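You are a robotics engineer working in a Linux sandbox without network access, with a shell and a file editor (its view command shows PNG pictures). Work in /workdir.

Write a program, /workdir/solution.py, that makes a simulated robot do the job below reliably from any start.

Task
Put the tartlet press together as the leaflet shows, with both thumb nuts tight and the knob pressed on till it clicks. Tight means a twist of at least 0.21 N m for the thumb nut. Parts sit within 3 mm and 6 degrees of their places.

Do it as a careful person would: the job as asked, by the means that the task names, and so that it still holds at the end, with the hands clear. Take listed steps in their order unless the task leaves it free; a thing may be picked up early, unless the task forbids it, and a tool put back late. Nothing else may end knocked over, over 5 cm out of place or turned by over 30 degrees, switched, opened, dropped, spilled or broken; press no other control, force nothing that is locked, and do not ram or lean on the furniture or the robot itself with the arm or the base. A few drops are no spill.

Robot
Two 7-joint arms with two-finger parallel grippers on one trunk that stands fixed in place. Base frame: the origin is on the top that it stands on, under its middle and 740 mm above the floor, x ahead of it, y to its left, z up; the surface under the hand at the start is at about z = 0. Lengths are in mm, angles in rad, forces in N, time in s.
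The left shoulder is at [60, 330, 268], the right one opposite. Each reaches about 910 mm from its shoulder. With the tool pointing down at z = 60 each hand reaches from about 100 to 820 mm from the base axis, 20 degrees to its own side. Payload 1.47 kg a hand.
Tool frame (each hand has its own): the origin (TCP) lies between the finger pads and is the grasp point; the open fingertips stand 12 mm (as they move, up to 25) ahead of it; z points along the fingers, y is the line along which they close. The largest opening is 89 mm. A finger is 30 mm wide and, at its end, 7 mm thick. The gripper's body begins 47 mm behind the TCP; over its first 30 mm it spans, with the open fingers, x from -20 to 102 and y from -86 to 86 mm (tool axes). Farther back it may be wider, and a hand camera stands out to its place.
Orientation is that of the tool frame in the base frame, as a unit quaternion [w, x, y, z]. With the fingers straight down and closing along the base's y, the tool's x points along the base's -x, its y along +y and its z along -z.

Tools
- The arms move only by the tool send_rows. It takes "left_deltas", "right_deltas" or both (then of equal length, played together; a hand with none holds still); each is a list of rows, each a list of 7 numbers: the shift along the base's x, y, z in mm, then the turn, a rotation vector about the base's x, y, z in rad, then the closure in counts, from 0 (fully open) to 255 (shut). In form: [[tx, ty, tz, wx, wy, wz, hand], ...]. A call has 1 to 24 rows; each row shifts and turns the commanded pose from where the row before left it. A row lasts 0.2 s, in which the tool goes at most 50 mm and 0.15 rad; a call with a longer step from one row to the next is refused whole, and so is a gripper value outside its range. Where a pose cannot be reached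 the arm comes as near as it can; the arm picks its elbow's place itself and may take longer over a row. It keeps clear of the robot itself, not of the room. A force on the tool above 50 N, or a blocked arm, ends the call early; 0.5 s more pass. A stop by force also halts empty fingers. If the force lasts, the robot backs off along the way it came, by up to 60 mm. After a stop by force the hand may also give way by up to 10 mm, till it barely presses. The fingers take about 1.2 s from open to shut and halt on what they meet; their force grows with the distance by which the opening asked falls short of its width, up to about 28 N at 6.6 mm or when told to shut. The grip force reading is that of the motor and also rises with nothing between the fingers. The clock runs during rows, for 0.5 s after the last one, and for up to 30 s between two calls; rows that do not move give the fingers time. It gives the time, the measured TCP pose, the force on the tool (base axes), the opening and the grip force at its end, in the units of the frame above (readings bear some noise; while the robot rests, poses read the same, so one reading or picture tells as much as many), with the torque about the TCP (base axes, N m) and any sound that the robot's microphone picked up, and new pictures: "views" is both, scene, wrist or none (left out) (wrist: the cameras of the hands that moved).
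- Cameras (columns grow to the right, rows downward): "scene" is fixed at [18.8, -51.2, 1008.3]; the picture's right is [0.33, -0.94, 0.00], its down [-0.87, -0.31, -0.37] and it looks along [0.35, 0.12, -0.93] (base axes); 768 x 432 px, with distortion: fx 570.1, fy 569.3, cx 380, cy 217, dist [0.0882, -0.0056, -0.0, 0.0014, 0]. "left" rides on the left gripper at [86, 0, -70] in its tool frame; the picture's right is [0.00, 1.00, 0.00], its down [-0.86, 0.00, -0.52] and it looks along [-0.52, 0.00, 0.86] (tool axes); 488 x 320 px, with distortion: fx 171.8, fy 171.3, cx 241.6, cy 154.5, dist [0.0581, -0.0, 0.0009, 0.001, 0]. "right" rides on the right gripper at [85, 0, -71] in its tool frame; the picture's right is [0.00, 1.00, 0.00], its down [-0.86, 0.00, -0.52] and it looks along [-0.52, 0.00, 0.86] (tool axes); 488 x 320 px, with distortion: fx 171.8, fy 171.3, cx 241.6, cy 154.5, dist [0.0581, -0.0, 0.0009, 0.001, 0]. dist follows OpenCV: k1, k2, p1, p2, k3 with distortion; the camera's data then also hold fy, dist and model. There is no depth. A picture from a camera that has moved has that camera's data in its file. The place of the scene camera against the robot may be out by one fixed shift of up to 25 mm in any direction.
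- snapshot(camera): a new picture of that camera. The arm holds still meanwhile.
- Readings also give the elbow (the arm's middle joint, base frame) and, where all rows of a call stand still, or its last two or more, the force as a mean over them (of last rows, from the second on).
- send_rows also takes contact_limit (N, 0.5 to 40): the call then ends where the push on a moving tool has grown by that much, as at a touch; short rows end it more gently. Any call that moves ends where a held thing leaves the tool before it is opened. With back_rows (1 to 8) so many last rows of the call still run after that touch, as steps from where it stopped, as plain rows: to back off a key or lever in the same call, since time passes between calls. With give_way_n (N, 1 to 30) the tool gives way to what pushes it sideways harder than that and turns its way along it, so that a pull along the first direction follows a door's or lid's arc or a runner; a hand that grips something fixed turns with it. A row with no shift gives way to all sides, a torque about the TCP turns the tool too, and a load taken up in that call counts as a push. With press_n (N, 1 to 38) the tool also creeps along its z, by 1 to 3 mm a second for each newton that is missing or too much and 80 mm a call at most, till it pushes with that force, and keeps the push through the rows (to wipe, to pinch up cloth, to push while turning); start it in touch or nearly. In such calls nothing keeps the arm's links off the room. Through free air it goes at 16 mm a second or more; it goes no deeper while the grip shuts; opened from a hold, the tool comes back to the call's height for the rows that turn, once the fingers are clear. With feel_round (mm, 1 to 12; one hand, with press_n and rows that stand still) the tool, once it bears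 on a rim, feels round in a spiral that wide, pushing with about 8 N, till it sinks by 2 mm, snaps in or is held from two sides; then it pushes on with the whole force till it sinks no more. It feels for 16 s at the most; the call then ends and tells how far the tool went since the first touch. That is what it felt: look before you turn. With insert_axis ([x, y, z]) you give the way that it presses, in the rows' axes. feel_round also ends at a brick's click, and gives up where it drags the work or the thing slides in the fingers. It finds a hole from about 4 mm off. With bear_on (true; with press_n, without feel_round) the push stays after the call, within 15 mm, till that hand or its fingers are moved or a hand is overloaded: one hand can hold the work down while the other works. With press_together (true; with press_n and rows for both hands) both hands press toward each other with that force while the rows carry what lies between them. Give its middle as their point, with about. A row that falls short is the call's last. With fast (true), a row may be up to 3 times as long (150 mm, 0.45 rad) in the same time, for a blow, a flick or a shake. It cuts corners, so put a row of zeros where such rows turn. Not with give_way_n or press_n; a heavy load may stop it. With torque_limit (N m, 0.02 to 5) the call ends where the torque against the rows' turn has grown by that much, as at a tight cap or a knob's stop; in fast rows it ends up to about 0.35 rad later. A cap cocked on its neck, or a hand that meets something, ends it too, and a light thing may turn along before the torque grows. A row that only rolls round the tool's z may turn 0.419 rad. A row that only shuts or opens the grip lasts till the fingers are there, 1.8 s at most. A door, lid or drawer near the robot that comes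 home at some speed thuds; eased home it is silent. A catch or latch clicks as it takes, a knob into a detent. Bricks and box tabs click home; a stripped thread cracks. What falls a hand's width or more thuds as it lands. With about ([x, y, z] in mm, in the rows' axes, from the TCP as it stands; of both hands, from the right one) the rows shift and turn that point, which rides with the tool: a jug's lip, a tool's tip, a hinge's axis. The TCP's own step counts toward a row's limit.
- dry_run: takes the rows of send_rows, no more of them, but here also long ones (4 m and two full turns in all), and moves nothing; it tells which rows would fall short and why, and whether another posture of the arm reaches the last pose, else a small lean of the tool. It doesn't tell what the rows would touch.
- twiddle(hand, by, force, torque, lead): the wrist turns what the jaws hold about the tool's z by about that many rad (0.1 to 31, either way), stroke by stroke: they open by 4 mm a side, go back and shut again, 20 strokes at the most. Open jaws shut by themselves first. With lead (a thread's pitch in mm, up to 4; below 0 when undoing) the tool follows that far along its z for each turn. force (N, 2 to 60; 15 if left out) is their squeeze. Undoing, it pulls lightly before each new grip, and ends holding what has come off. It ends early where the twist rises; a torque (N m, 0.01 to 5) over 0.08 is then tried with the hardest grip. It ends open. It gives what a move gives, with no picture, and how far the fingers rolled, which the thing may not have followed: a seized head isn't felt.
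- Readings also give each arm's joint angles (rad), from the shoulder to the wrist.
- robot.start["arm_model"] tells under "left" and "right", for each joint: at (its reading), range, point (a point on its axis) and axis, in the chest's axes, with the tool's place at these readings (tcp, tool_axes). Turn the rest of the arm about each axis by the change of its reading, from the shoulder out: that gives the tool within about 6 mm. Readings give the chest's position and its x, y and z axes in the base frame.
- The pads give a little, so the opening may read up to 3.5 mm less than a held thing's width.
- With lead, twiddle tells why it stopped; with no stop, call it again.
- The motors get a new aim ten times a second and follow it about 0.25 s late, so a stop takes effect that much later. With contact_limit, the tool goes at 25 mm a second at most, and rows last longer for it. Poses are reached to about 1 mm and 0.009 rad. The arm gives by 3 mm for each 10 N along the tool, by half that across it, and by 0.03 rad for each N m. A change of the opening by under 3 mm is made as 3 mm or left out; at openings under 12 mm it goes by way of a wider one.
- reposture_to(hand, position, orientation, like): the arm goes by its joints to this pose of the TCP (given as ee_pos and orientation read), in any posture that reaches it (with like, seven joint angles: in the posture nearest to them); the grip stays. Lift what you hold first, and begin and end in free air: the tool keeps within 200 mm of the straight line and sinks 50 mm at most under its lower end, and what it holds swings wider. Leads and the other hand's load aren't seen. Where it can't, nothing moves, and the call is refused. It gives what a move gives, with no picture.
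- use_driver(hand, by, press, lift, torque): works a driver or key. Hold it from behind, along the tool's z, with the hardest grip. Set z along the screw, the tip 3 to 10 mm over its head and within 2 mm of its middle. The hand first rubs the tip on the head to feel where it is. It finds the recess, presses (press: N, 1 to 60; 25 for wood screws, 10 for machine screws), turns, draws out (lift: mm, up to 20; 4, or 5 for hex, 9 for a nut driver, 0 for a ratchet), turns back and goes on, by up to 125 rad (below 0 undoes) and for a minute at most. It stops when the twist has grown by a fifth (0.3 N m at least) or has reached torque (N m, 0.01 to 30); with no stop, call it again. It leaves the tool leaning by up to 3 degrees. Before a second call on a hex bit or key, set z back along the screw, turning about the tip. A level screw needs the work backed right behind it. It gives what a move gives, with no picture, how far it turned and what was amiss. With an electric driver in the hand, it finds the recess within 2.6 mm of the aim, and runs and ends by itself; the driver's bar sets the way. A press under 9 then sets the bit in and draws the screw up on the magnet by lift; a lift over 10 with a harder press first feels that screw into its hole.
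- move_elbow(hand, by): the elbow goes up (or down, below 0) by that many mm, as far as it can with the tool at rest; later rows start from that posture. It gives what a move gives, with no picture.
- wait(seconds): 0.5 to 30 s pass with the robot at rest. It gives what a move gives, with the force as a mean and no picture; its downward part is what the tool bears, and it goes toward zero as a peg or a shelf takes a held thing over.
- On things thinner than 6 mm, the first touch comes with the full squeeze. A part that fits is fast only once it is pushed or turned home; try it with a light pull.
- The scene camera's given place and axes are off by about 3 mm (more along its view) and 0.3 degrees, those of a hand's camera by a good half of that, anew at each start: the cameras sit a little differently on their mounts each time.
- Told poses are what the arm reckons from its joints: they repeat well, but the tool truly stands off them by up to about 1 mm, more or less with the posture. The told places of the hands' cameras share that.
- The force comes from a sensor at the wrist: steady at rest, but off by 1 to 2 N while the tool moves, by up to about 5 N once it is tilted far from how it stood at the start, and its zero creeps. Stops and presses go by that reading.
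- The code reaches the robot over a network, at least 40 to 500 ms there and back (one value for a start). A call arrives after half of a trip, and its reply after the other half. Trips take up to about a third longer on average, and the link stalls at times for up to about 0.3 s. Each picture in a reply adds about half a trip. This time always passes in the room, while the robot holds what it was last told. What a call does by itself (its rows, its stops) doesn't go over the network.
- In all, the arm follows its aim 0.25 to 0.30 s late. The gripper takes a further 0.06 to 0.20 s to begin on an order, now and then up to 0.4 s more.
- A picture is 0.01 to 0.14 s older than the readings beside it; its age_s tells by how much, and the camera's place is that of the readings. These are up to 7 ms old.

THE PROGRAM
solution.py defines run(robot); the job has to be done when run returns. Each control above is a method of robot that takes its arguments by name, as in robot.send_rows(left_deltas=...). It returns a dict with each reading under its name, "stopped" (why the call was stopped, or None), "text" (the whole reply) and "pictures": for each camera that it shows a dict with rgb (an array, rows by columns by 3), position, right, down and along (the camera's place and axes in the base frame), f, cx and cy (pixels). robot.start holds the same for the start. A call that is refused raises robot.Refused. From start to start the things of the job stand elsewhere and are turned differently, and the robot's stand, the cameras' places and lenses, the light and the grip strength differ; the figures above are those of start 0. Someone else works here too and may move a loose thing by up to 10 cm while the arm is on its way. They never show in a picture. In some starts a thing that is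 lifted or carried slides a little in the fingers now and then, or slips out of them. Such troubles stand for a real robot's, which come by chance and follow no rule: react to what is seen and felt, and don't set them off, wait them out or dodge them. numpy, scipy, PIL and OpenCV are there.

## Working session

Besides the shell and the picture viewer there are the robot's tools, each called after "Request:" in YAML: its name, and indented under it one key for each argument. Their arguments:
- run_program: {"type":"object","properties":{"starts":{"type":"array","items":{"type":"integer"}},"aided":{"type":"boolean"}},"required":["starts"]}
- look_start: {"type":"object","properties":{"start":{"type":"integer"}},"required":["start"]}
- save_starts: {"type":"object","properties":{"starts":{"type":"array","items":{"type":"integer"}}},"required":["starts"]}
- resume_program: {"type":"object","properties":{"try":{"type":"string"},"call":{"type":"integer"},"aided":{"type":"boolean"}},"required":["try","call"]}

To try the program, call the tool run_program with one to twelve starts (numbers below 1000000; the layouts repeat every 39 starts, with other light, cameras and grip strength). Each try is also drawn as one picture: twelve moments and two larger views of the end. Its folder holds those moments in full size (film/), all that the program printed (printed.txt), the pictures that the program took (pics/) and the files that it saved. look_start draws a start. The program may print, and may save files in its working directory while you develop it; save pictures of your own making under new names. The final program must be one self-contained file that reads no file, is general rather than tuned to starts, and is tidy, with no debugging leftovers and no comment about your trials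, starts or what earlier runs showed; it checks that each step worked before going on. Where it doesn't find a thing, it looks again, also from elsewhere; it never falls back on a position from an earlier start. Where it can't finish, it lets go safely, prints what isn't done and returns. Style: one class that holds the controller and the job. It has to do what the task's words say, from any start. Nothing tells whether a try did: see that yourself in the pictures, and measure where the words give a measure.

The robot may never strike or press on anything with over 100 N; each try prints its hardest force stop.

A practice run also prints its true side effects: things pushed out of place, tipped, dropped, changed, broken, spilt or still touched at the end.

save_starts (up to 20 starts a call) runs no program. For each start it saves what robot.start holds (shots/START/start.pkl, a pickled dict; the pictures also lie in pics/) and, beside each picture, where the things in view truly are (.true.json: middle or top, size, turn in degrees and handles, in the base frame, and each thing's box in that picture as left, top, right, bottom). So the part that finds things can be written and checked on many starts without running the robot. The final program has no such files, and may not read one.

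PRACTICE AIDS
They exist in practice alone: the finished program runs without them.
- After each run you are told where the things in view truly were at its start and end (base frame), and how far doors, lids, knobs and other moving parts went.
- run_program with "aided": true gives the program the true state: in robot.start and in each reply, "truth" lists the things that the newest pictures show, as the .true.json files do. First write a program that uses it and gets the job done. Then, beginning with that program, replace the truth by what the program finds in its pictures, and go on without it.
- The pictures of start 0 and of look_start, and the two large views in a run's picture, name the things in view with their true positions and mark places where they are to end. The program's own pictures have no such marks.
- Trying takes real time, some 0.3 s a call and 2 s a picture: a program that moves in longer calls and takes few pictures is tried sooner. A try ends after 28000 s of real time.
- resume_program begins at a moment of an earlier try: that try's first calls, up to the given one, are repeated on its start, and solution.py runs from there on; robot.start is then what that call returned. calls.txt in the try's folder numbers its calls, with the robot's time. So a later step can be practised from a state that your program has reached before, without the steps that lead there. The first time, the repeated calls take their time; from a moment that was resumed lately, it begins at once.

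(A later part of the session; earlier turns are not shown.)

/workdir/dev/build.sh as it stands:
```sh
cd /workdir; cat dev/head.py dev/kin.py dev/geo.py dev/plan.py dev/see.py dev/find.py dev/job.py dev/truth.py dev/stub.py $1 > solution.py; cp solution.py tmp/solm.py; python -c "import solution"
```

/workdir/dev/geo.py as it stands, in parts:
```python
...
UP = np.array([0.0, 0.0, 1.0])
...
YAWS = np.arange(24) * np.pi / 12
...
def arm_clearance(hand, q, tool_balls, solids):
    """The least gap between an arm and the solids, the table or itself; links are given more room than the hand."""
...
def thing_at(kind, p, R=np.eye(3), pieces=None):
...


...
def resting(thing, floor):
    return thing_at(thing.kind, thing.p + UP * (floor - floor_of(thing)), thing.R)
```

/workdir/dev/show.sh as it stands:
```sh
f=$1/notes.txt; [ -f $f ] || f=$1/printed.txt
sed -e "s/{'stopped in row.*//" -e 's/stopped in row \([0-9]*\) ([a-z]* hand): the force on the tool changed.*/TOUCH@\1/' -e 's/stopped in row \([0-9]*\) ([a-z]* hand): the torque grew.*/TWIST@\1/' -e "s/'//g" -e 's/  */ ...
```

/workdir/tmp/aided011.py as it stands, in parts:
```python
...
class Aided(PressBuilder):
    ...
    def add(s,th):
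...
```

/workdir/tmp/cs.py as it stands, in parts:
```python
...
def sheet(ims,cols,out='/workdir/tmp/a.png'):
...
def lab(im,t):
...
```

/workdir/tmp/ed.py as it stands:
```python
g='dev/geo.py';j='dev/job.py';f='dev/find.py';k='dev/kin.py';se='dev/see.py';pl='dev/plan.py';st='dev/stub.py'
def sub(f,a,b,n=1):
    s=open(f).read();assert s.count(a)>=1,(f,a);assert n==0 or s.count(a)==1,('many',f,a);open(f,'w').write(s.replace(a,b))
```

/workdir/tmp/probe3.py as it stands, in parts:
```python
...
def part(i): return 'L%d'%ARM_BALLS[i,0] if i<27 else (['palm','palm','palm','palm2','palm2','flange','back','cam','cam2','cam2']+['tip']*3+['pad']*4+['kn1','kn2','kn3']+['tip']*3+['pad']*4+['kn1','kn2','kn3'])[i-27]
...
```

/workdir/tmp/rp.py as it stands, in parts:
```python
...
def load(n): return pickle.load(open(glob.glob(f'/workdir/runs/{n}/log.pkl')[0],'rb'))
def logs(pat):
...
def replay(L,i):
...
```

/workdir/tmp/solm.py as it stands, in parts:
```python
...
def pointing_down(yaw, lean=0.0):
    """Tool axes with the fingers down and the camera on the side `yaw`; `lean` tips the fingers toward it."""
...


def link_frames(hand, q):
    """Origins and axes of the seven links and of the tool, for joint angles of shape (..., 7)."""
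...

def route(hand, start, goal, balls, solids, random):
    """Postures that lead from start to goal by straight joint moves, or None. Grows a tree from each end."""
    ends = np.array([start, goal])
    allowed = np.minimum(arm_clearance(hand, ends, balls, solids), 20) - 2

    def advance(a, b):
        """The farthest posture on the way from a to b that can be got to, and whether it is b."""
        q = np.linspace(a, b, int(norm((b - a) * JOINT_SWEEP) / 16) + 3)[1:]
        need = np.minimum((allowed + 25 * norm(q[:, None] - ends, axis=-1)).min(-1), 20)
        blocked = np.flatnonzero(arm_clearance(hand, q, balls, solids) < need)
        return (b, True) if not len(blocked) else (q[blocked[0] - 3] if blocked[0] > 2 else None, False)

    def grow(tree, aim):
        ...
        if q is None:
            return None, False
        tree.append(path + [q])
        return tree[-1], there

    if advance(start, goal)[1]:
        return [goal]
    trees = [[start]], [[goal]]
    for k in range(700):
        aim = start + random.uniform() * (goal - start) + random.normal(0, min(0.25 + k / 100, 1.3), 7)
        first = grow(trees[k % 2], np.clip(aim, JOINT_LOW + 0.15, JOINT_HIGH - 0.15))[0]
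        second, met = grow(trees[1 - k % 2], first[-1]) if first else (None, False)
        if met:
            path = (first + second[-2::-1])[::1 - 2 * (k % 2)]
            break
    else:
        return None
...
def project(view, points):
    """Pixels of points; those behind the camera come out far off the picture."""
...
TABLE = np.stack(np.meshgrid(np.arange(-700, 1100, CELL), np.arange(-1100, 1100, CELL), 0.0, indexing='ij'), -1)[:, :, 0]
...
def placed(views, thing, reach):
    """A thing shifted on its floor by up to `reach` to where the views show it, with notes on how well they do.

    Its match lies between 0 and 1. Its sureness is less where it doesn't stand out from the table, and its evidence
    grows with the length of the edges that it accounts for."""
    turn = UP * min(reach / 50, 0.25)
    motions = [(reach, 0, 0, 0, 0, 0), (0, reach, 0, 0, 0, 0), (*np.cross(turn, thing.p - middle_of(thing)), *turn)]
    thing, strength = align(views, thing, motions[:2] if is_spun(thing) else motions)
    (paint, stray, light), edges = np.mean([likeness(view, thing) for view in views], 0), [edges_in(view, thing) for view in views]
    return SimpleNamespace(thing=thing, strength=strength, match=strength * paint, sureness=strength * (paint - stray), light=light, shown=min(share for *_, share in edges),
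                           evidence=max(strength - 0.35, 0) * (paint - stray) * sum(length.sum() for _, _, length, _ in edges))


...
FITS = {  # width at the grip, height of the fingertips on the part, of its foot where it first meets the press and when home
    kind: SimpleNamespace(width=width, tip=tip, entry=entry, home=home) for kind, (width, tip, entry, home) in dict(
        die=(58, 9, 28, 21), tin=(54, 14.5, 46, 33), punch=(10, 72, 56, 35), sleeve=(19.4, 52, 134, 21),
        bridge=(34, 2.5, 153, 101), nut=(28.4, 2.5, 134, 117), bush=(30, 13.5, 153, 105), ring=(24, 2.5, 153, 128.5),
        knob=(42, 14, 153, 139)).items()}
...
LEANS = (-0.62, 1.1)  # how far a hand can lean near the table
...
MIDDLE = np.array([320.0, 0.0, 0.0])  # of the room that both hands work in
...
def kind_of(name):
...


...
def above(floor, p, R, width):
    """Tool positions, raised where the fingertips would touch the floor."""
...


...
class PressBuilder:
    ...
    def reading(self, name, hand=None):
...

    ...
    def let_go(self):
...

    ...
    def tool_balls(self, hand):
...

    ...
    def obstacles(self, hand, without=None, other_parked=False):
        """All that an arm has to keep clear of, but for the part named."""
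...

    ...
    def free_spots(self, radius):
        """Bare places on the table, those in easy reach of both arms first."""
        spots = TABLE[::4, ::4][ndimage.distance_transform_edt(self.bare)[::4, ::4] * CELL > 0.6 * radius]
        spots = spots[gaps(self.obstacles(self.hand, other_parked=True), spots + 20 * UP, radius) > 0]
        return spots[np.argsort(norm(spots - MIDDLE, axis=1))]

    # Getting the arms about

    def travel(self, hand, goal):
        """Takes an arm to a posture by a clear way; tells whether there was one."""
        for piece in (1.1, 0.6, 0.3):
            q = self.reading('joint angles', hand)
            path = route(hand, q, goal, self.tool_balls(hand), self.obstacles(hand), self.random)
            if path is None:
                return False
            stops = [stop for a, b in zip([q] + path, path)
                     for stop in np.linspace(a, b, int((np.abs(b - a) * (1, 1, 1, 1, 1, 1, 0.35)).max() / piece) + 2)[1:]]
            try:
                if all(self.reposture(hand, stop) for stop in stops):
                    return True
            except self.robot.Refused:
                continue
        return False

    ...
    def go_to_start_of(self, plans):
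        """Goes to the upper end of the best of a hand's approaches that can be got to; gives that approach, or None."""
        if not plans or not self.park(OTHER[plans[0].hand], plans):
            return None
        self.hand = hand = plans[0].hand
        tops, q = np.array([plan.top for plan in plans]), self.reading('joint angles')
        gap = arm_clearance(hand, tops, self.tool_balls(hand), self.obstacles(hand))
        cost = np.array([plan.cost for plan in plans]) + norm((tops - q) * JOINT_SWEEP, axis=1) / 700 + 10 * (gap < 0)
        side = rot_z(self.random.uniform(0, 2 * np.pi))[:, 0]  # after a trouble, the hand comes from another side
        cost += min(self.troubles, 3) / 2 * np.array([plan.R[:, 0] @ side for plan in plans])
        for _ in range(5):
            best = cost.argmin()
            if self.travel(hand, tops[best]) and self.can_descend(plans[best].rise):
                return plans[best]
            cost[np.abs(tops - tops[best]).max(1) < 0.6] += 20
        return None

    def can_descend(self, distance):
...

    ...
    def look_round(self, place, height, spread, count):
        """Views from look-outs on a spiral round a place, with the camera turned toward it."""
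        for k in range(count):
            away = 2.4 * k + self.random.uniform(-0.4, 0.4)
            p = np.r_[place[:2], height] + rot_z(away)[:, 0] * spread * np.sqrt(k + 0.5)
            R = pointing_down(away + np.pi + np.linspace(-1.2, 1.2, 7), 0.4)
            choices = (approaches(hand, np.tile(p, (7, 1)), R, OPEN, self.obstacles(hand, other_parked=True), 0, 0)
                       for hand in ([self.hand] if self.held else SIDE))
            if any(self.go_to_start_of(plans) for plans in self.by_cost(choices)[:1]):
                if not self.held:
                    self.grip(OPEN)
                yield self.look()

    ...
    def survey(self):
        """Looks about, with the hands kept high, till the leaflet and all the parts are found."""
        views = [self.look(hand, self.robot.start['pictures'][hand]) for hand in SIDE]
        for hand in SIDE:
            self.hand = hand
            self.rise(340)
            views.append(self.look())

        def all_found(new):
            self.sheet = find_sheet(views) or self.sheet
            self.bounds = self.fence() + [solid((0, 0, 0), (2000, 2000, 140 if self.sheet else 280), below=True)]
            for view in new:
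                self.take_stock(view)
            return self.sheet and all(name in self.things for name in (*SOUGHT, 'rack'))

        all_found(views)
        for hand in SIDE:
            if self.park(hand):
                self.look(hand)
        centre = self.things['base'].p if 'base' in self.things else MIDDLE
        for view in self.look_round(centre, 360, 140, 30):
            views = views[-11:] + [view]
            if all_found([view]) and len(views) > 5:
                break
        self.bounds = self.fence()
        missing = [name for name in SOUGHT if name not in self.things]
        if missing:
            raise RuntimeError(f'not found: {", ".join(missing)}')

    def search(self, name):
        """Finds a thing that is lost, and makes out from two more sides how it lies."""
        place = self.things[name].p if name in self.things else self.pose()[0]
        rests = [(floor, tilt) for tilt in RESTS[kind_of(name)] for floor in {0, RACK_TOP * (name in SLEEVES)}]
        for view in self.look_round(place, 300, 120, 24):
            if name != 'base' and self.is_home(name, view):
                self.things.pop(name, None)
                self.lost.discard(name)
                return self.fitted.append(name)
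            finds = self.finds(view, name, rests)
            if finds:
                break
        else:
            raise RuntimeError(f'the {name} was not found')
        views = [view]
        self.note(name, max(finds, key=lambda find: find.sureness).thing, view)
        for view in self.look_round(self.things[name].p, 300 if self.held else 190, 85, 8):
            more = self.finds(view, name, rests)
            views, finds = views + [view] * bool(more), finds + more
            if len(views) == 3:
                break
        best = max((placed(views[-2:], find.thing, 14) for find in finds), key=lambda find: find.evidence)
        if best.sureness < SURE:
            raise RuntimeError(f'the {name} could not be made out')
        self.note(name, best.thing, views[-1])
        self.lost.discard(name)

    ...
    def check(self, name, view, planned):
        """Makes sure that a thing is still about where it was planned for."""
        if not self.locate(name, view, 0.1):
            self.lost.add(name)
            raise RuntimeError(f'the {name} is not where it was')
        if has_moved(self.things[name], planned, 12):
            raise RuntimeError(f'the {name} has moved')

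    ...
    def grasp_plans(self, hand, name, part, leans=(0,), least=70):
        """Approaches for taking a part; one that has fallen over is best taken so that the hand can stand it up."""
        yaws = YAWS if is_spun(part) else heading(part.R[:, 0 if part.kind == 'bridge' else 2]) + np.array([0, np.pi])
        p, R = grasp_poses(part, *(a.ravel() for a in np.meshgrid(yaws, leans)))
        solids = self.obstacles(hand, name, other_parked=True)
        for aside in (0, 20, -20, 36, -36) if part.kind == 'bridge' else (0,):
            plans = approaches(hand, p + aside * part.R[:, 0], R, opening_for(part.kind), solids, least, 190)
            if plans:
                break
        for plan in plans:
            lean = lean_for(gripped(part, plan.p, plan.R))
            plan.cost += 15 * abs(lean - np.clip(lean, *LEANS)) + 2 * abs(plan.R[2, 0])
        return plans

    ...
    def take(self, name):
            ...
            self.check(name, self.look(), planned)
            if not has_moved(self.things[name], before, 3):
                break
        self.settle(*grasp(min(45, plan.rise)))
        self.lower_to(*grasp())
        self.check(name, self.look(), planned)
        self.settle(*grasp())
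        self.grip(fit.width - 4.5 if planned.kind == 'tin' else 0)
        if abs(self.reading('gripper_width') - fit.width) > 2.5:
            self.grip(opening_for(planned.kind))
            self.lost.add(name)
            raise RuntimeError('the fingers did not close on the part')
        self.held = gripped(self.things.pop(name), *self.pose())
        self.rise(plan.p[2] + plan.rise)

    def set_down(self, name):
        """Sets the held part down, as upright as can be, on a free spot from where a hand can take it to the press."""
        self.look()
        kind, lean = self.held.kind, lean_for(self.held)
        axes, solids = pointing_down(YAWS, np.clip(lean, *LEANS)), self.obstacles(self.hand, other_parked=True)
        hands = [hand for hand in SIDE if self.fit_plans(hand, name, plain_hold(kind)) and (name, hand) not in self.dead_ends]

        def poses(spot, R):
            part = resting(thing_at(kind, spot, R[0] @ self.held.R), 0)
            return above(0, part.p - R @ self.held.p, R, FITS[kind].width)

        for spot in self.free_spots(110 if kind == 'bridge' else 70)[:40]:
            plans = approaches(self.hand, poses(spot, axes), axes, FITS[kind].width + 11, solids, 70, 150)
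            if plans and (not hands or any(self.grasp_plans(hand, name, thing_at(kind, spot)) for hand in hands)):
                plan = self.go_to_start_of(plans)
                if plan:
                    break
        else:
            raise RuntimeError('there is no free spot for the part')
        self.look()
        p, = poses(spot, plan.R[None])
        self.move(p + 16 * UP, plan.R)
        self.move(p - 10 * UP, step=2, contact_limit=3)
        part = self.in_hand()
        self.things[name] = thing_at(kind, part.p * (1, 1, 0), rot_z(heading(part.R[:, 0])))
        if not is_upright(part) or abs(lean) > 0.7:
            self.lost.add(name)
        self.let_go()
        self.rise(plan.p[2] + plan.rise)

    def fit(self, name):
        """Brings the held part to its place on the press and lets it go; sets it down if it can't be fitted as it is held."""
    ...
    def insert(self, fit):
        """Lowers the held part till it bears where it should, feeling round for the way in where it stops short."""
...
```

```bash
cd /workdir/tmp && cat > e13.py <<'E'
import pickle,numpy as np
D=pickle.load(open('s1.pkl','rb'))+pickle.load(open('s2.pkl','rb'))
def same(name,a,t):
    k=name.split()[0]
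    if k in('sleeve','nut','ring','bridge'): a,t=min(a,180-a),min(t,180-t)
    return abs(a-t)<16
for base,pw in((.35,1),(.4,1),(.45,1),(.5,1),(.35,.5),(.3,.5),(.4,.5),(0,0)):
    bad=[]
    for n,end,name,P in D:
        ev=lambda p:max(p[0]-base,0)*p[1]/p[0]*p[2]**pw if p[0] else 0
        b=max(P,key=ev)
        if not same(name,b[3],b[4]): bad.append(f'{n[9:]}#{end} {name} {b[3]}/{b[4]}')
    print(base,pw,len(D),len(bad),bad)
for n,end,name,P in D:
    if name in('die','tin'): print(n,end,name,sorted({(p[3],p[4],round(float(p[0]),2),round(float(p[1]),2),round(p[2]),round(float(p[5]),2)) for p in P},key=lambda p:-p[3])[:4])
E
python e13.py | cut -c1-420
```

```text
0.35 1 102 2 ['49#96 sleeve 1 90/106', '59#15 die 0/180']
0.4 1 102 1 ['49#96 sleeve 1 90/106']
0.45 1 102 1 ['49#96 sleeve 1 90/106']
0.5 1 102 1 ['49#96 sleeve 1 90/106']
0.35 0.5 102 1 ['49#96 sleeve 1 90/106']
0.3 0.5 102 1 ['49#96 sleeve 1 90/106']
0.4 0.5 102 1 ['49#96 sleeve 1 90/106']
0 0 102 7 ['40#40 die 180/0', '40#66 knob 62/180', '43#145 die 180/0', '45#66 die 180/0', '49#75 die 180/0', '49#96 sleeve 1 90/106', '52#227 die 180/0']
016_start40 40 die [(180, 0, 0.8, 0.74, 366, -0.97), (180, 0, 0.8, 0.73, 366, -0.97), (0, 0, 0.75, 0.69, 573, -0.97), (0, 0, 0.75, 0.69, 574, -0.97)]
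016_start43 85 tin [(180, 180, 0.49, 0.49, 369, 0.02), (180, 180, 0.49, 0.49, 370, 0.02)]
016_start43 94 tin [(180, 180, 0.5, 0.5, 351, -0.01)]
016_start43 104 tin [(180, 180, 0.51, 0.51, 347, 0.02)]
016_start43 115 tin [(180, 180, 0.5, 0.49, 346, 0.03)]
016_start43 128 tin [(180, 180, 0.5, 0.5, 369, 0.02)]
016_start43 137 tin [(180, 180, 0.51, 0.51, 348, 0.02)]
016_start43 145 die [(180, 0, 0.78, 0.71, 331, -1.05), (0, 0, 0.72, 0.66, 531, -1.05)]
016_start45 66 die [(180, 0, 0.81, 0.74, 288, -0.99), (180, 0, 0.81, 0.73, 288, -0.99), (0, 0, 0.76, 0.71, 490, -0.99), (0, 0, 0.76, 0.7, 490, -0.99)]
016_start45 109 tin [(0, 0, 0.74, 0.66, 221, -0.64), (180, 0, 0.5, 0.3, 348, -0.53)]
016_start49 43 die [(180, 180, 0.77, 0.69, 369, -0.76), (180, 180, 0.77, 0.68, 369, -0.76), (0, 180, 0.6, 0.53, 580, -0.76), (0, 180, 0.6, 0.53, 584, -0.76)]
016_start49 51 die [(90, 90, 0.72, 0.59, 384, -0.79), (90, 90, 0.71, 0.58, 389, -0.79)]
016_start49 59 die [(180, 180, 0.77, 0.71, 340, -0.56), (180, 180, 0.77, 0.7, 340, -0.56), (0, 180, 0.61, 0.55, 542, -0.56), (0, 180, 0.61, 0.55, 542, -0.55)]
016_start49 67 die [(90, 90, 0.71, 0.6, 461, -0.77), (90, 90, 0.71, 0.59, 461, -0.77), (90, 90, 0.7, 0.58, 323, -0.78), (90, 90, 0.7, 0.58, 323, -0.77)]
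016_start49 75 die [(180, 0, 0.77, 0.69, 299, -1.12), (0, 0, 0.7, 0.63, 507, -1.12)]
016_start49 126 tin [(0, 0, 0.6, 0.54, 222, -0.52), (180, 0, 0.46, 0.32, 351, -0.56)]
016_start52 131 tin [(0, 0, 0.6, 0.56, 217, -0.45), (180, 0, 0.46, 0.29, 335, -0.46)]
016_start52 211 die [(180, 180, 0.76, 0.71, 327, -0.6), (0, 180, 0.6, 0.55, 528, -0.6)]
016_start52 219 die [(90, 90, 0.71, 0.53, 388, -0.76), (90, 90, 0.71, 0.52, 388, -0.76), (90, 90, 0.7, 0.52, 391, -0.76)]
016_start52 227 die [(180, 0, 0.78, 0.72, 297, -1.0), (0, 0, 0.73, 0.68, 497, -1.0), (0, 0, 0.73, 0.67, 497, -1.0)]
016_start56 46 tin [(180, 180, 0.57, 0.57, 172, -0.0)]
016_start56 66 tin [(180, 180, 0.62, 0.6, 350, 0.2)]
016_start56 92 tin [(180, 180, 0.51, 0.49, 358, -0.14)]
016_start56 112 tin [(180, 180, 0.55, 0.54, 348, -0.01)]
016_start59 15 die [(180, 180, 0.76, 0.68, 339, -0.62), (0, 180, 0.62, 0.55, 538, -0.62), (0, 180, 0.62, 0.55, 542, -0.62)]
```

```bash
cd /workdir && sh dev/show.sh runs/016_start59 | awk '/DROPPED punch/,/RESULT punch/' | grep -v -E "HOME|lean 0.4 rise 0" | head -60; echo ----; sh dev/show.sh runs/016_start40 | awk '/DROPPED sleeve/,/RESULT sleeve/' | grep -v -E "HOME|lean 0.4 rise 0|check" | head -70
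```

```text
[738|123] DROPPED punch []
[738|123] >> search punch
[756|133] >> take punch
[771|133] plan right [ 602. -246. 35.] yaw -1.06 lean 0.3 rise 190 cost 17.2
[774|134] check #102 punch z 226 err ? 
[778|134] check #103 punch z 79 err ? 
[782|134] {cl: 4} [ 600.5 -247.1 35.5] F [0.4 1.5 0.3] w 35.6 
[782|134] check #104 punch z 36 err ? 
[788|134] >> fit punch
[788|134] >> set_down punch
[793|136] plan right [545. -8. 70.] yaw -0.26 lean 1.1 rise 150 cost -0.4
[798|136] {cl: 3} [545.5 -7.3 72.3] F [-0.2 3.2 2.4] w 9.7 TOUCH@9
[802|136] >> search punch
[806|138] NOTE #107 punch [500. 4. 0.] -> [521. 0. 30.] err ?
[819|146] >> take punch
[828|146] plan right [593. -20. 35.] yaw 2.88 lean 0.0 rise 190 cost 18.5
[830|146] check #110 punch z 224 err ? 
[835|147] check #111 punch z 79 err ? 
[841|147] {cl: 4} [593.2 -21.1 34.6] F [0.3 0.6 0.3] w 36.8 
[841|147] check #112 punch z 35 err ? 
[849|147] >> fit punch
[849|147] >> set_down punch
[849|147] HELD #113 punch moved [ 0.3 -0. 4. ] tilt 100 | err None true tilt None
[853|149] plan right [553. -10. 64.] yaw 2.88 lean -0.62 rise 150 cost -0.9
[858|149] {cl: 3} [553.4 -9.5 64.6] F [-0.1 2.1 2.1] w 9.7 TOUCH@11
[862|149] >> search punch
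[866|149] posture off right 0.15 [ 0.86 0.06 0.13 1.87 -0.32 0.91 0.84] [ 1.011 0.063 -0.017 1.871 -0.309 0.916 0.829]
[868|151] NOTE #115 punch [500. 5. 0.] -> [514. 4. 30.] err ?
[882|160] >> take punch
[893|161] plan right [586. -17. 35.] yaw 2.9 lean 0.0 rise 190 cost 17.6
[895|161] check #118 punch z 224 err ? 
[900|161] check #119 punch z 80 err ? 
[906|161] {cl: 4} [584.8 -19.2 33.6] F [0. 0.9 0.5] w 35.6 
[906|162] check #120 punch z 34 err ? 
[913|162] >> fit punch
[913|162] >> set_down punch
[913|162] HELD #121 punch moved [0.3 0. 3.5] tilt 99 | err None true tilt None
[917|163] plan right [548. -24. 64.] yaw 2.62 lean -0.62 rise 150 cost -0.9
[922|163] {cl: 3} [548.2 -23.3 64.9] F [0.2 2.5 1.3] w 9.7 TOUCH@10
[926|163] >> search punch
[932|166] NOTE #123 punch [500. 4. 0.] -> [513. -0. 30.] err ?
[947|174] >> take punch
[959|174] plan right [576. -39. 35.] yaw -0.5 lean 0.3 rise 190 cost 16.2
[961|175] check #126 punch z 225 err ? 
[966|175] check #127 punch z 80 err ? 
[972|175] {cl: 4} [579.2 -39.7 34.5] F [0.2 1.5 0.7] w 35.6 
[972|176] check #128 punch z 34 err ? 
[980|176] >> fit punch
[980|176] >> set_down punch
[985|177] plan right [546. -8. 69.] yaw -0.26 lean 1.1 rise 150 cost -0.4
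[990|177] {cl: 3} [546.4 -8.4 71.2] F [-0.2 3.4 1.9] w 9.7 TOUCH@10
[994|177] >> search punch
[999|180] NOTE #131 punch [500. 4. 0.] -> [522. 0. 30.] err ?
[1015|190] >> take punch
[1024|190] plan right [593. -20. 35.] yaw 2.9 lean 0.0 rise 190 cost 18.4
[1026|190] check #134 punch z 225 err ? 
[1031|191] check #135 punch z 79 err ? 
[1037|191] {cl: 4} [593.2 -20.9 34.4] F [0.4 0.4 0.1] w 36.3 
[1037|191] check #136 punch z 34 err ? 
[1045|191] >> fit punch
----
[740|143] DROPPED sleeve 1 [([574.0, 438.0, 52.0], 0), ([792.0, 322.0, 10.0], 90)]
[740|143] >> search sleeve 1
[755|150] NOTE #96 sleeve 1 [829. 339. 10.] -> [757. 301. 10.] err [0.7, -1.8] tilt 90/90
[755|150] >> take sleeve 1
[761|150] plan left [806. 327. 32.] yaw 0.49 lean 0.3 rise 190 cost 12.0
[774|151] {cl: 4} [805.8 327.6 30.7] F [0.6 0.4 0.6] w 37.2 
[781|151] >> fit sleeve 1
[781|151] >> set_down sleeve 1
[789|153] plan left [96. 63. 62.] yaw 2.62 lean 1.1 rise 150 cost 0.4
[794|153] {cl: 3} [96.3 63.5 61.5] F [1. 1. 0.3] w 19.9 TOUCH@12
[797|153] >> search sleeve 1
[801|154] NOTE #102 sleeve 1 [116. 52. 0.] -> [57. 84. 10.] err [-0.7, -1.4] tilt 90/90
[817|161] NOTE #104 sleeve 1 [57. 84. 10.] -> [126. 46. 10.] err [-0.4, -0.3] tilt 90/90
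[817|161] >> take sleeve 1
[831|163] plan left [89. 67. 29.] yaw 2.63 lean 0.95 rise 190 cost 25.0
[842|163] {cl: 4} [88. 67.3 29.8] F [0.9 0.7 1.7] w 37.7 
[849|163] >> fit sleeve 1
[849|163] >> set_down sleeve 1
[852|165] plan left [81. 72. 36.] yaw 2.62 lean 1.1 rise 150 cost 2.9
[858|165] {cl: 3} [81.7 72.2 27.5] F [0.9 0.8 1.9] w 19.9 TOUCH@14
[861|165] >> search sleeve 1
[864|166] NOTE #110 sleeve 1 [116. 52. 0.] -> [46. 92. 10.] err [-2.5, -0.8] tilt 90/90
[879|172] NOTE #112 sleeve 1 [46. 92. 10.] -> [117. 53. 10.] err [-1.1, -0.5] tilt 90/90
[879|172] >> take sleeve 1
[893|173] plan left [80. 73. 28.] yaw 2.63 lean 1.05 rise 25 cost 26.7
[903|173] {cl: 4} [80.8 72.6 27.3] F [1.2 0.6 1.7] w 37.9 
[909|174] >> fit sleeve 1
[909|174] >> set_down sleeve 1
[914|175] plan left [81. 72. 30.] yaw 2.62 lean 1.1 rise 150 cost 3.3
[919|176] {cl: 3} [82. 71.9 27. ] F [1.4 0.7 2.3] w 19.9 TOUCH@12
[923|176] >> search sleeve 1
[926|178] NOTE #118 sleeve 1 [117. 52. 0.] -> [45. 92. 10.] err [-2.0, 0.1] tilt 90/90
[943|185] NOTE #120 sleeve 1 [45. 92. 10.] -> [116. 53. 10.] err [-0.8, 0.7] tilt 90/90
[943|185] >> take sleeve 1
[1032|211] posture off left 2.4 [ 0.22 0.51 0.95 1.78 0.5 -0.85 1.35] [-1.15 -0.785 1.625 1.625 2.894 0.291 0.061]
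[1050|212] NO WAY 22
[1056|212] posture off left 0.17 [ 0.82 0.1 0.08 1.02 -0.94 0.17 0.34] [ 0.672 0.101 0.244 1.018 -0.97 0.183 0.346]
[1126|240] posture off right 0.19 [-2.14 -0.13 -2.76 0.55 0.97 -0.18 -0.41] [-2.276 -0.134 -2.576 0.569 0.887 -0.201 -0.372]
[1128|240] posture off right 0.23 [-1.71 0.08 -2.34 0.55 1.21 -0.04 -0.05] [-1.941 0.094 -2.204 0.532 1.353 -0.01 -0.091]
[1155|242] NO WAY 8
[1155|242] TROUBLE take no hand reaches the part
[1157|242] >> search sleeve 1
[1160|244] NOTE #121 sleeve 1 [116. 53. 10.] -> [45. 91. 10.] err [-2.4, -0.1] tilt 90/90
[1180|252] NOTE #123 sleeve 1 [45. 91. 10.] -> [117. 54. 10.] err [-0.0, 0.5] tilt 90/90
[1180|252] >> take sleeve 1
[1236|273] posture off right 0.15 [-2.66 0.56 -2.6 0.84 -0.08 2.62 -2.63] [-2.508 0.503 -2.557 0.833 -0.148 2.634 -2.496]
[1240|273] plan right [80. 73. 28.] yaw 2.65 lean 1.05 rise 25 cost 27.3
[1248|274] {cl: 4} [80.3 72.2 28.4] F [ 0.2 0.6 -0.3] w 37.7 
[1255|274] >> fit sleeve 1
[1255|274] >> set_down sleeve 1
[1259|276] plan right [81. 72. 30.] yaw 2.62 lean 1.1 rise 150 cost 4.7
[1264|276] {cl: 3} [81.2 72.3 27.9] F [-0.8 0.7 -1.5] w 19.9 TOUCH@11
[1268|276] >> search sleeve 1
[1272|278] NOTE #129 sleeve 1 [116. 52. 0.] -> [45. 93. 10.] err [-1.6, -0.5] tilt 90/90
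[1285|284] NOTE #131 sleeve 1 [45. 93. 10.] -> [116. 55. 10.] err [0.5, 1.1] tilt 90/90
[1285|284] >> take sleeve 1
[1301|286] posture off right 0.15 [-2.65 0.03 -2.71 2.39 1.01 1.15 -2.4 ] [-2.803 0.035 -2.56 2.389 1.012 1.155 -2.403]
[1302|286] plan right [80. 75. 28.] yaw 2.63 lean 1.05 rise 25 cost 27.1
[1311|287] {cl: 4} [79.9 72.7 26.8] F [-0.6 0.2 -0.8] w 37.9 
[1317|287] >> fit sleeve 1
[1317|287] >> set_down sleeve 1
[1321|289] plan right [81. 72. 30.] yaw 2.62 lean 1.1 rise 150 cost 4.7
[1328|289] {cl: 3} [80.8 72.7 27.5] F [-0.4 0.4 -0.1] w 19.9 TOUCH@13
[1331|289] >> search sleeve 1
[1336|290] NOTE #137 sleeve 1 [115. 52. 0.] -> [45. 93. 10.] err [-2.0, -0.4] tilt 90/90
[1350|296] NOTE #139 sleeve 1 [45. 93. 10.] -> [116. 54. 10.] err [0.1, 0.9] tilt 90/90
[1350|296] >> take sleeve 1
[1397|324] posture off right 1.3 [-2.9 -1.76 -1.05 1.5 1.14 0.03 -1.08] [-2.759 -0.702 -2.351 1.541 2.265 1.021 -0.902]
[1419|329] plan right [80. 75. 28.] yaw 2.62 lean 1.05 rise 25 cost 26.7
[1431|330] {cl: 4} [78.5 72.8 28.5] F [-0.1 0.2 -0.2] w 37.7 
```

```bash
cd /workdir/tmp && python - <<'E'
from rp import *
L=load('016_start49');I=[i for i,e in enumerate(L) if e['step']=='knob' and e['tag']=='search']
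print(len(I));ims=[]
for i in I[:48:3]:
    e=L[i];ims.append(lab(e['pic']['rgb'][:,:,::-1],f"{i} {np.round(e['eye'])} {np.round(e['pic']['along'],1)}"))
sheet(ims,4)
E
```

```text
103
```

View /workdir/tmp/a.png

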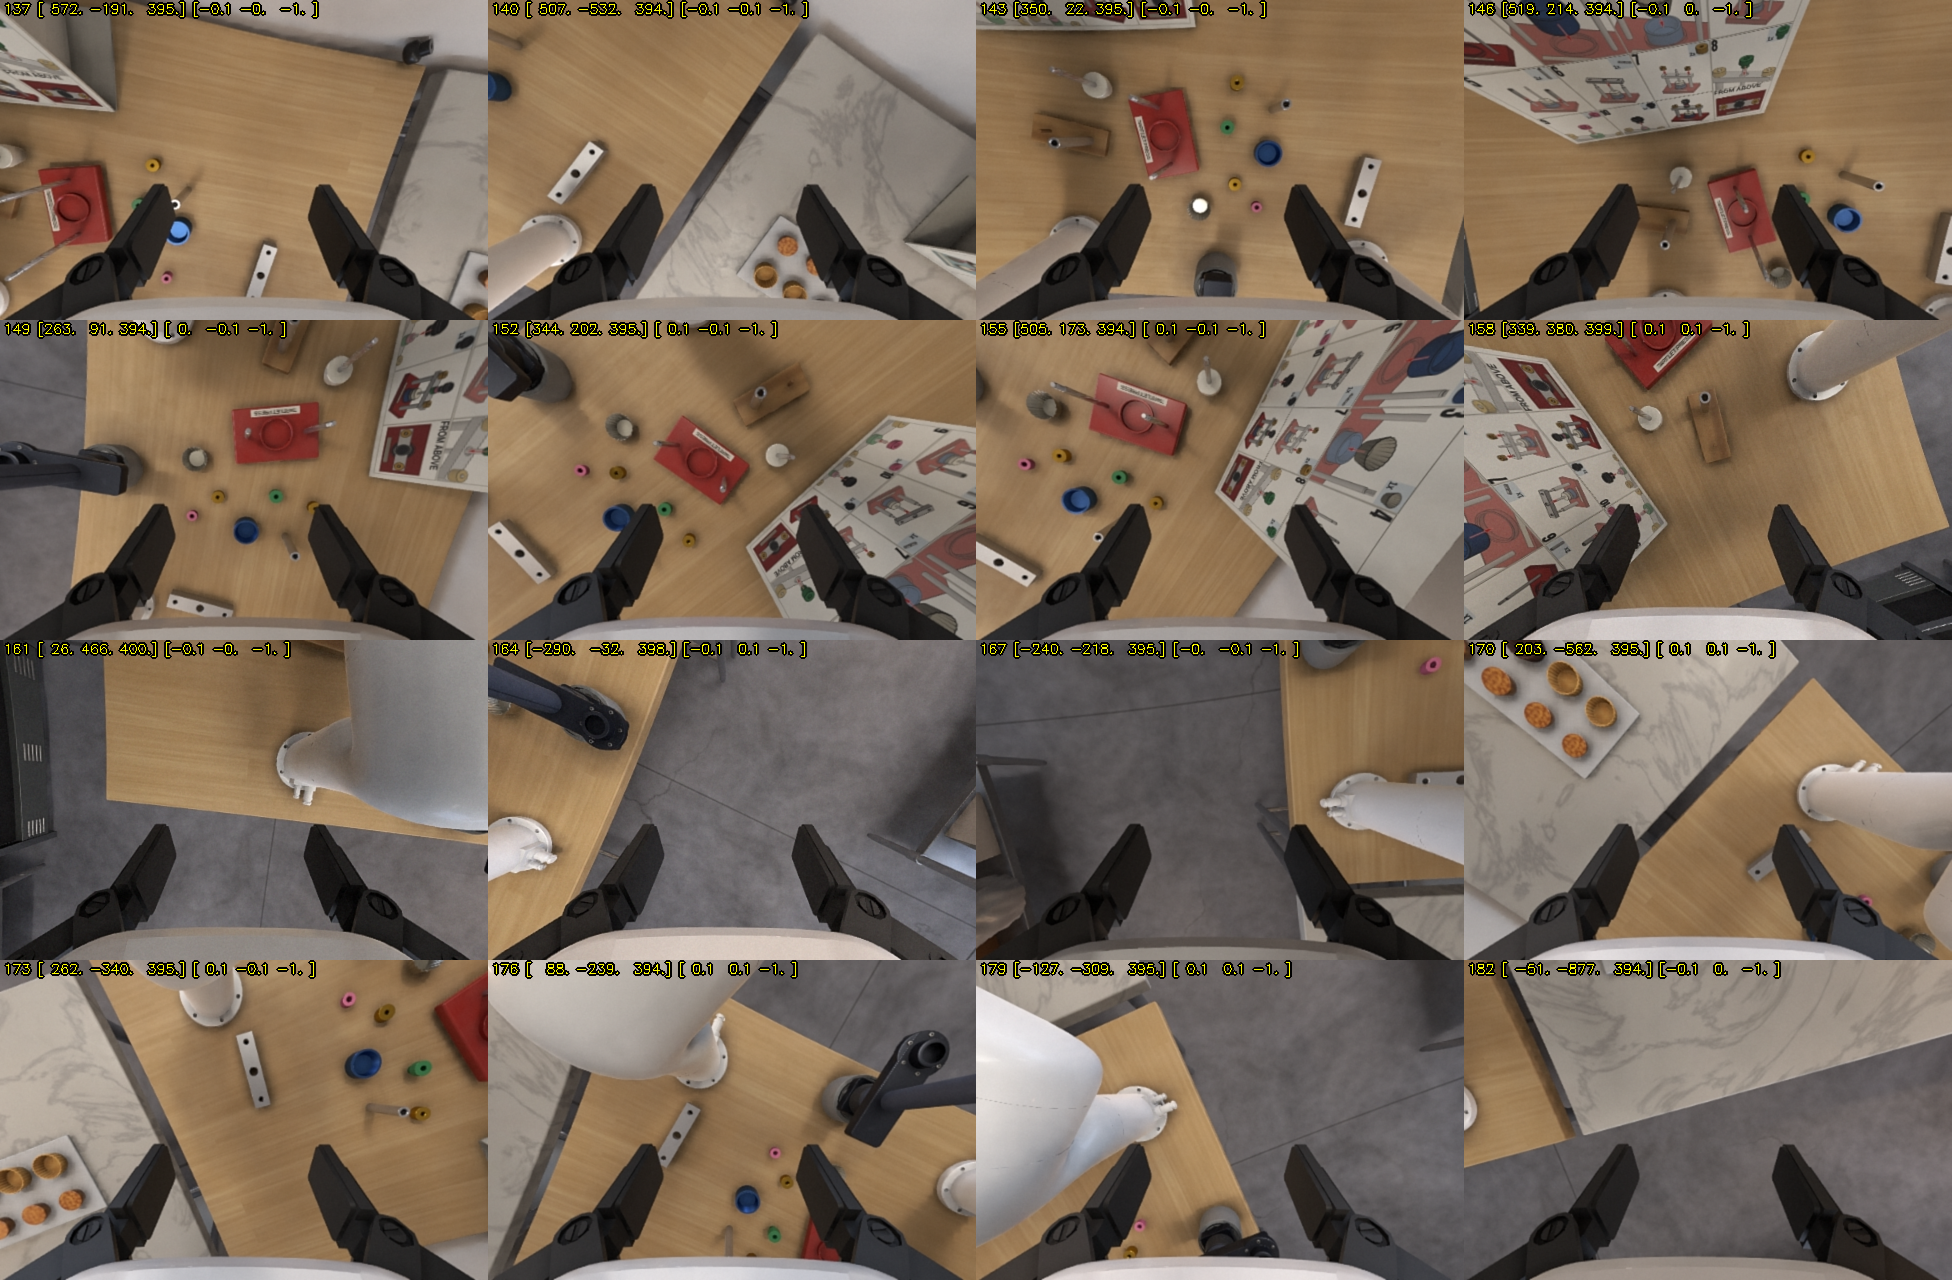

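```bash
cd /workdir && python - <<'E'
import sys;sys.path.insert(0,'tmp')
from ed import *
sub(f,"strength=strength, match=strength * paint,","match=strength * paint,")
sub(f,"""    return SimpleNamespace(thing=thing, match=strength * paint, sureness=strength * (paint - stray), light=light, shown=min(share for *_, share in edges),
                           evidence=max(strength - 0.35, 0) * (paint - stray) * sum(length.sum() for _, _, length, _ in edges))
""","""    length = sum(lengths.sum() for _, _, lengths, _ in edges)
    return SimpleNamespace(thing=thing, match=strength * paint, sureness=strength * (paint - stray), light=light,
                           shown=min(share for *_, share in edges), evidence=max(strength - 0.35, 0) * (paint - stray) * length ** 0.6)
""")
sub(j,"""        if abs(self.reading('gripper_width') - fit.width) > 2.5:
""","""        if not -3.5 < self.reading('gripper_width') - fit.width < 2.5:
""")
# look-outs over the table
sub(j,"""        \"\"\"Views from look-outs on a spiral round a place, with the camera turned toward it.\"\"\"
""","""        \"\"\"Views from look-outs over the table, on a spiral round a place, with the camera turned toward it.\"\"\"
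""")
sub(j,"""            R = pointing_down(away + np.pi + np.linspace(-1.2, 1.2, 7), 0.4)
""","""            if norm(TABLE[self.bare][:, :2] - p[:2], axis=1).min(initial=np.inf) > 110:
                continue
            R = pointing_down(away + np.pi + np.linspace(-1.2, 1.2, 7), 0.4)
""")
sub(j,"self.look_round(centre, 360, 140, 30)","self.look_round(centre, 360, 140, 45)")
sub(j,"self.look_round(place, 300, 120, 24)","self.look_round(place, 300, 120, 45)")
sub(j,"300 if self.held else 190, 85, 8)","300 if self.held else 190, 85, 10)")
# set down
sub(j,"""        axes, solids = pointing_down(YAWS, np.clip(lean, *LEANS)), self.obstacles(self.hand, other_parked=True)
""","""        leans = np.unique(np.clip(lean, *np.outer(LEANS, (1, 1.15, 1.3, 1.45))))
        axes, solids = pointing_down(*(a.ravel() for a in np.meshgrid(YAWS, leans))), self.obstacles(self.hand, other_parked=True)
""")
sub(j,"""            part = resting(thing_at(kind, spot, R[0] @ self.held.R), 0)
            return above(0, part.p - R @ self.held.p, R, FITS[kind].width)
""","""            feet = np.array([resting(thing_at(kind, spot, tilt), 0).p for tilt in R @ self.held.R])
            return above(0, feet - R @ self.held.p, R, FITS[kind].width)
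""")
sub(j,"""            if plans and (not hands or any(""","""            for plan in plans:
                plan.cost += 15 * abs(np.arctan2(plan.R[2, 0], -plan.R[2, 2]) - lean)
            if plans and (not hands or any(""")
sub(j,"""            self.lost.add(name)
        self.let_go()
""","""            self.lost.add(name)
            self.troubles += 1
        self.let_go()
""")
sub(j,"""        return spots[np.argsort(norm(spots - MIDDLE, axis=1))]
""","""        return spots[np.argsort(norm(spots - MIDDLE, axis=1) + self.random.uniform(0, 40 + 40 * self.troubles, len(spots)))]
""")
# routes
sub(pl,'''def route(hand, start, goal, balls, solids, random):
    """Postures that lead from start to goal by straight joint moves, or None. Grows a tree from each end."""
    ends = np.array([start, goal])
    allowed = np.minimum(arm_clearance(hand, ends, balls, solids), 20) - 2
''','''def route(hand, start, goal, balls, solids, random, tries=700, headroom=np.inf):
    """Postures that lead from start to goal by straight joint moves, or None. Grows a tree from each end.

    The tool keeps off the table, and goes no more than `headroom` above the higher end."""
    ends = np.array([start, goal])
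    allowed = np.minimum(arm_clearance(hand, ends, balls, solids), 20) - 2
    heights = link_frames(hand, ends)[7][0][:, 2]
    low, high = min(heights.min() - 25, 160), heights.max() + headroom
''')
sub(pl,"""        blocked = np.flatnonzero(arm_clearance(hand, q, balls, solids) < need)
""","""        height = link_frames(hand, q)[7][0][:, 2]
        blocked = np.flatnonzero((arm_clearance(hand, q, balls, solids) < need) | (height < low) | (height > high))
""")
sub(pl,"for k in range(700):","for k in range(tries):")
sub(j,"""            path = route(hand, q, goal, self.tool_balls(hand), self.obstacles(hand), self.random)
""","""            path = self.route(hand, goal, tries=250, headroom=120) or self.route(hand, goal)
""")
sub(j,"""    def travel(self, hand, goal):
""","""    def route(self, hand, goal, **limits):
        return route(hand, self.reading('joint angles', hand), goal, self.tool_balls(hand), self.obstacles(hand), self.random, **limits)

    def travel(self, hand, goal):
""")
sub(j,"""        for _ in range(5):
            best = cost.argmin()
            if self.travel(hand, tops[best]) and self.can_descend(plans[best].rise):
                return plans[best]
            cost[np.abs(tops - tops[best]).max(1) < 0.6] += 20
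        return None
""","""        roundabout, failures = np.zeros(len(plans), bool), 0
        while failures < 5:
            best = (cost + 2.5 * roundabout).argmin()
            alike = np.abs(tops - tops[best]).max(1)
            if not roundabout[best] and not self.route(hand, tops[best], tries=0):
                roundabout |= alike < 0.4
            elif self.travel(hand, tops[best]) and self.can_descend(plans[best].rise):
                return plans[best]
            else:
                cost[alike < 0.6] += 20
                failures += 1
        return None
""")
E
sh dev/build.sh; cat runs/015_start26/printed.txt | head
```

```text
punch: the part does not go in
punch: the part does not go in
punch: the part does not go in
punch: the part does not go in
punch: the part does not go in
punch: the part does not go in
punch: the part does not go in
punch: the part does not go in
punch: the part does not go in
punch: the part does not go in
```

```bash
cd /workdir/tmp && cat > e14.py <<'E'
from rp import *
ims=[];seen={}
for n,L in logs('016_start*'):
    for i,e in enumerate(L):
        k=kind_of(e['step'])
        if e['tag']!='take' or k not in('nut','ring','bridge','sleeve'): continue
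        z=e['st'][e['cam']+'_ee_pos'];T=[t for t in map(true_thing,e['truth']) if t and t.kind==k and norm(t.centre[:2]-z[:2])<15]
        if not T or T[0].tilt not in(0,180) or not 50<z[2]-T[0].centre[2]<100: continue
        key=k,T[0].tilt;seen.setdefault(key,[])
        if len(seen[key])<3: seen[key].append((n,i,L,T[0]))
for key in sorted(seen):
    for n,i,L,t in seen[key]:
        b,v=replay(L,i);q=project(v,t.centre+UP*(40 if key[0]=='sleeve' else 0)).astype(int);w=75 if key[0]=='bridge' else 26
        im=cv2.copyMakeBorder(v.rgb[:,:,::-1],w,w,w,w,0)[q[1]:q[1]+2*w,q[0]:q[0]+2*w];ims.append(lab(cv2.resize(im,(260,260),interpolation=cv2.INTER_CUBIC),f'{key} {n[4:]}'))
sheet(ims,6)
E
python e14.py
```

```text
(no output)
```

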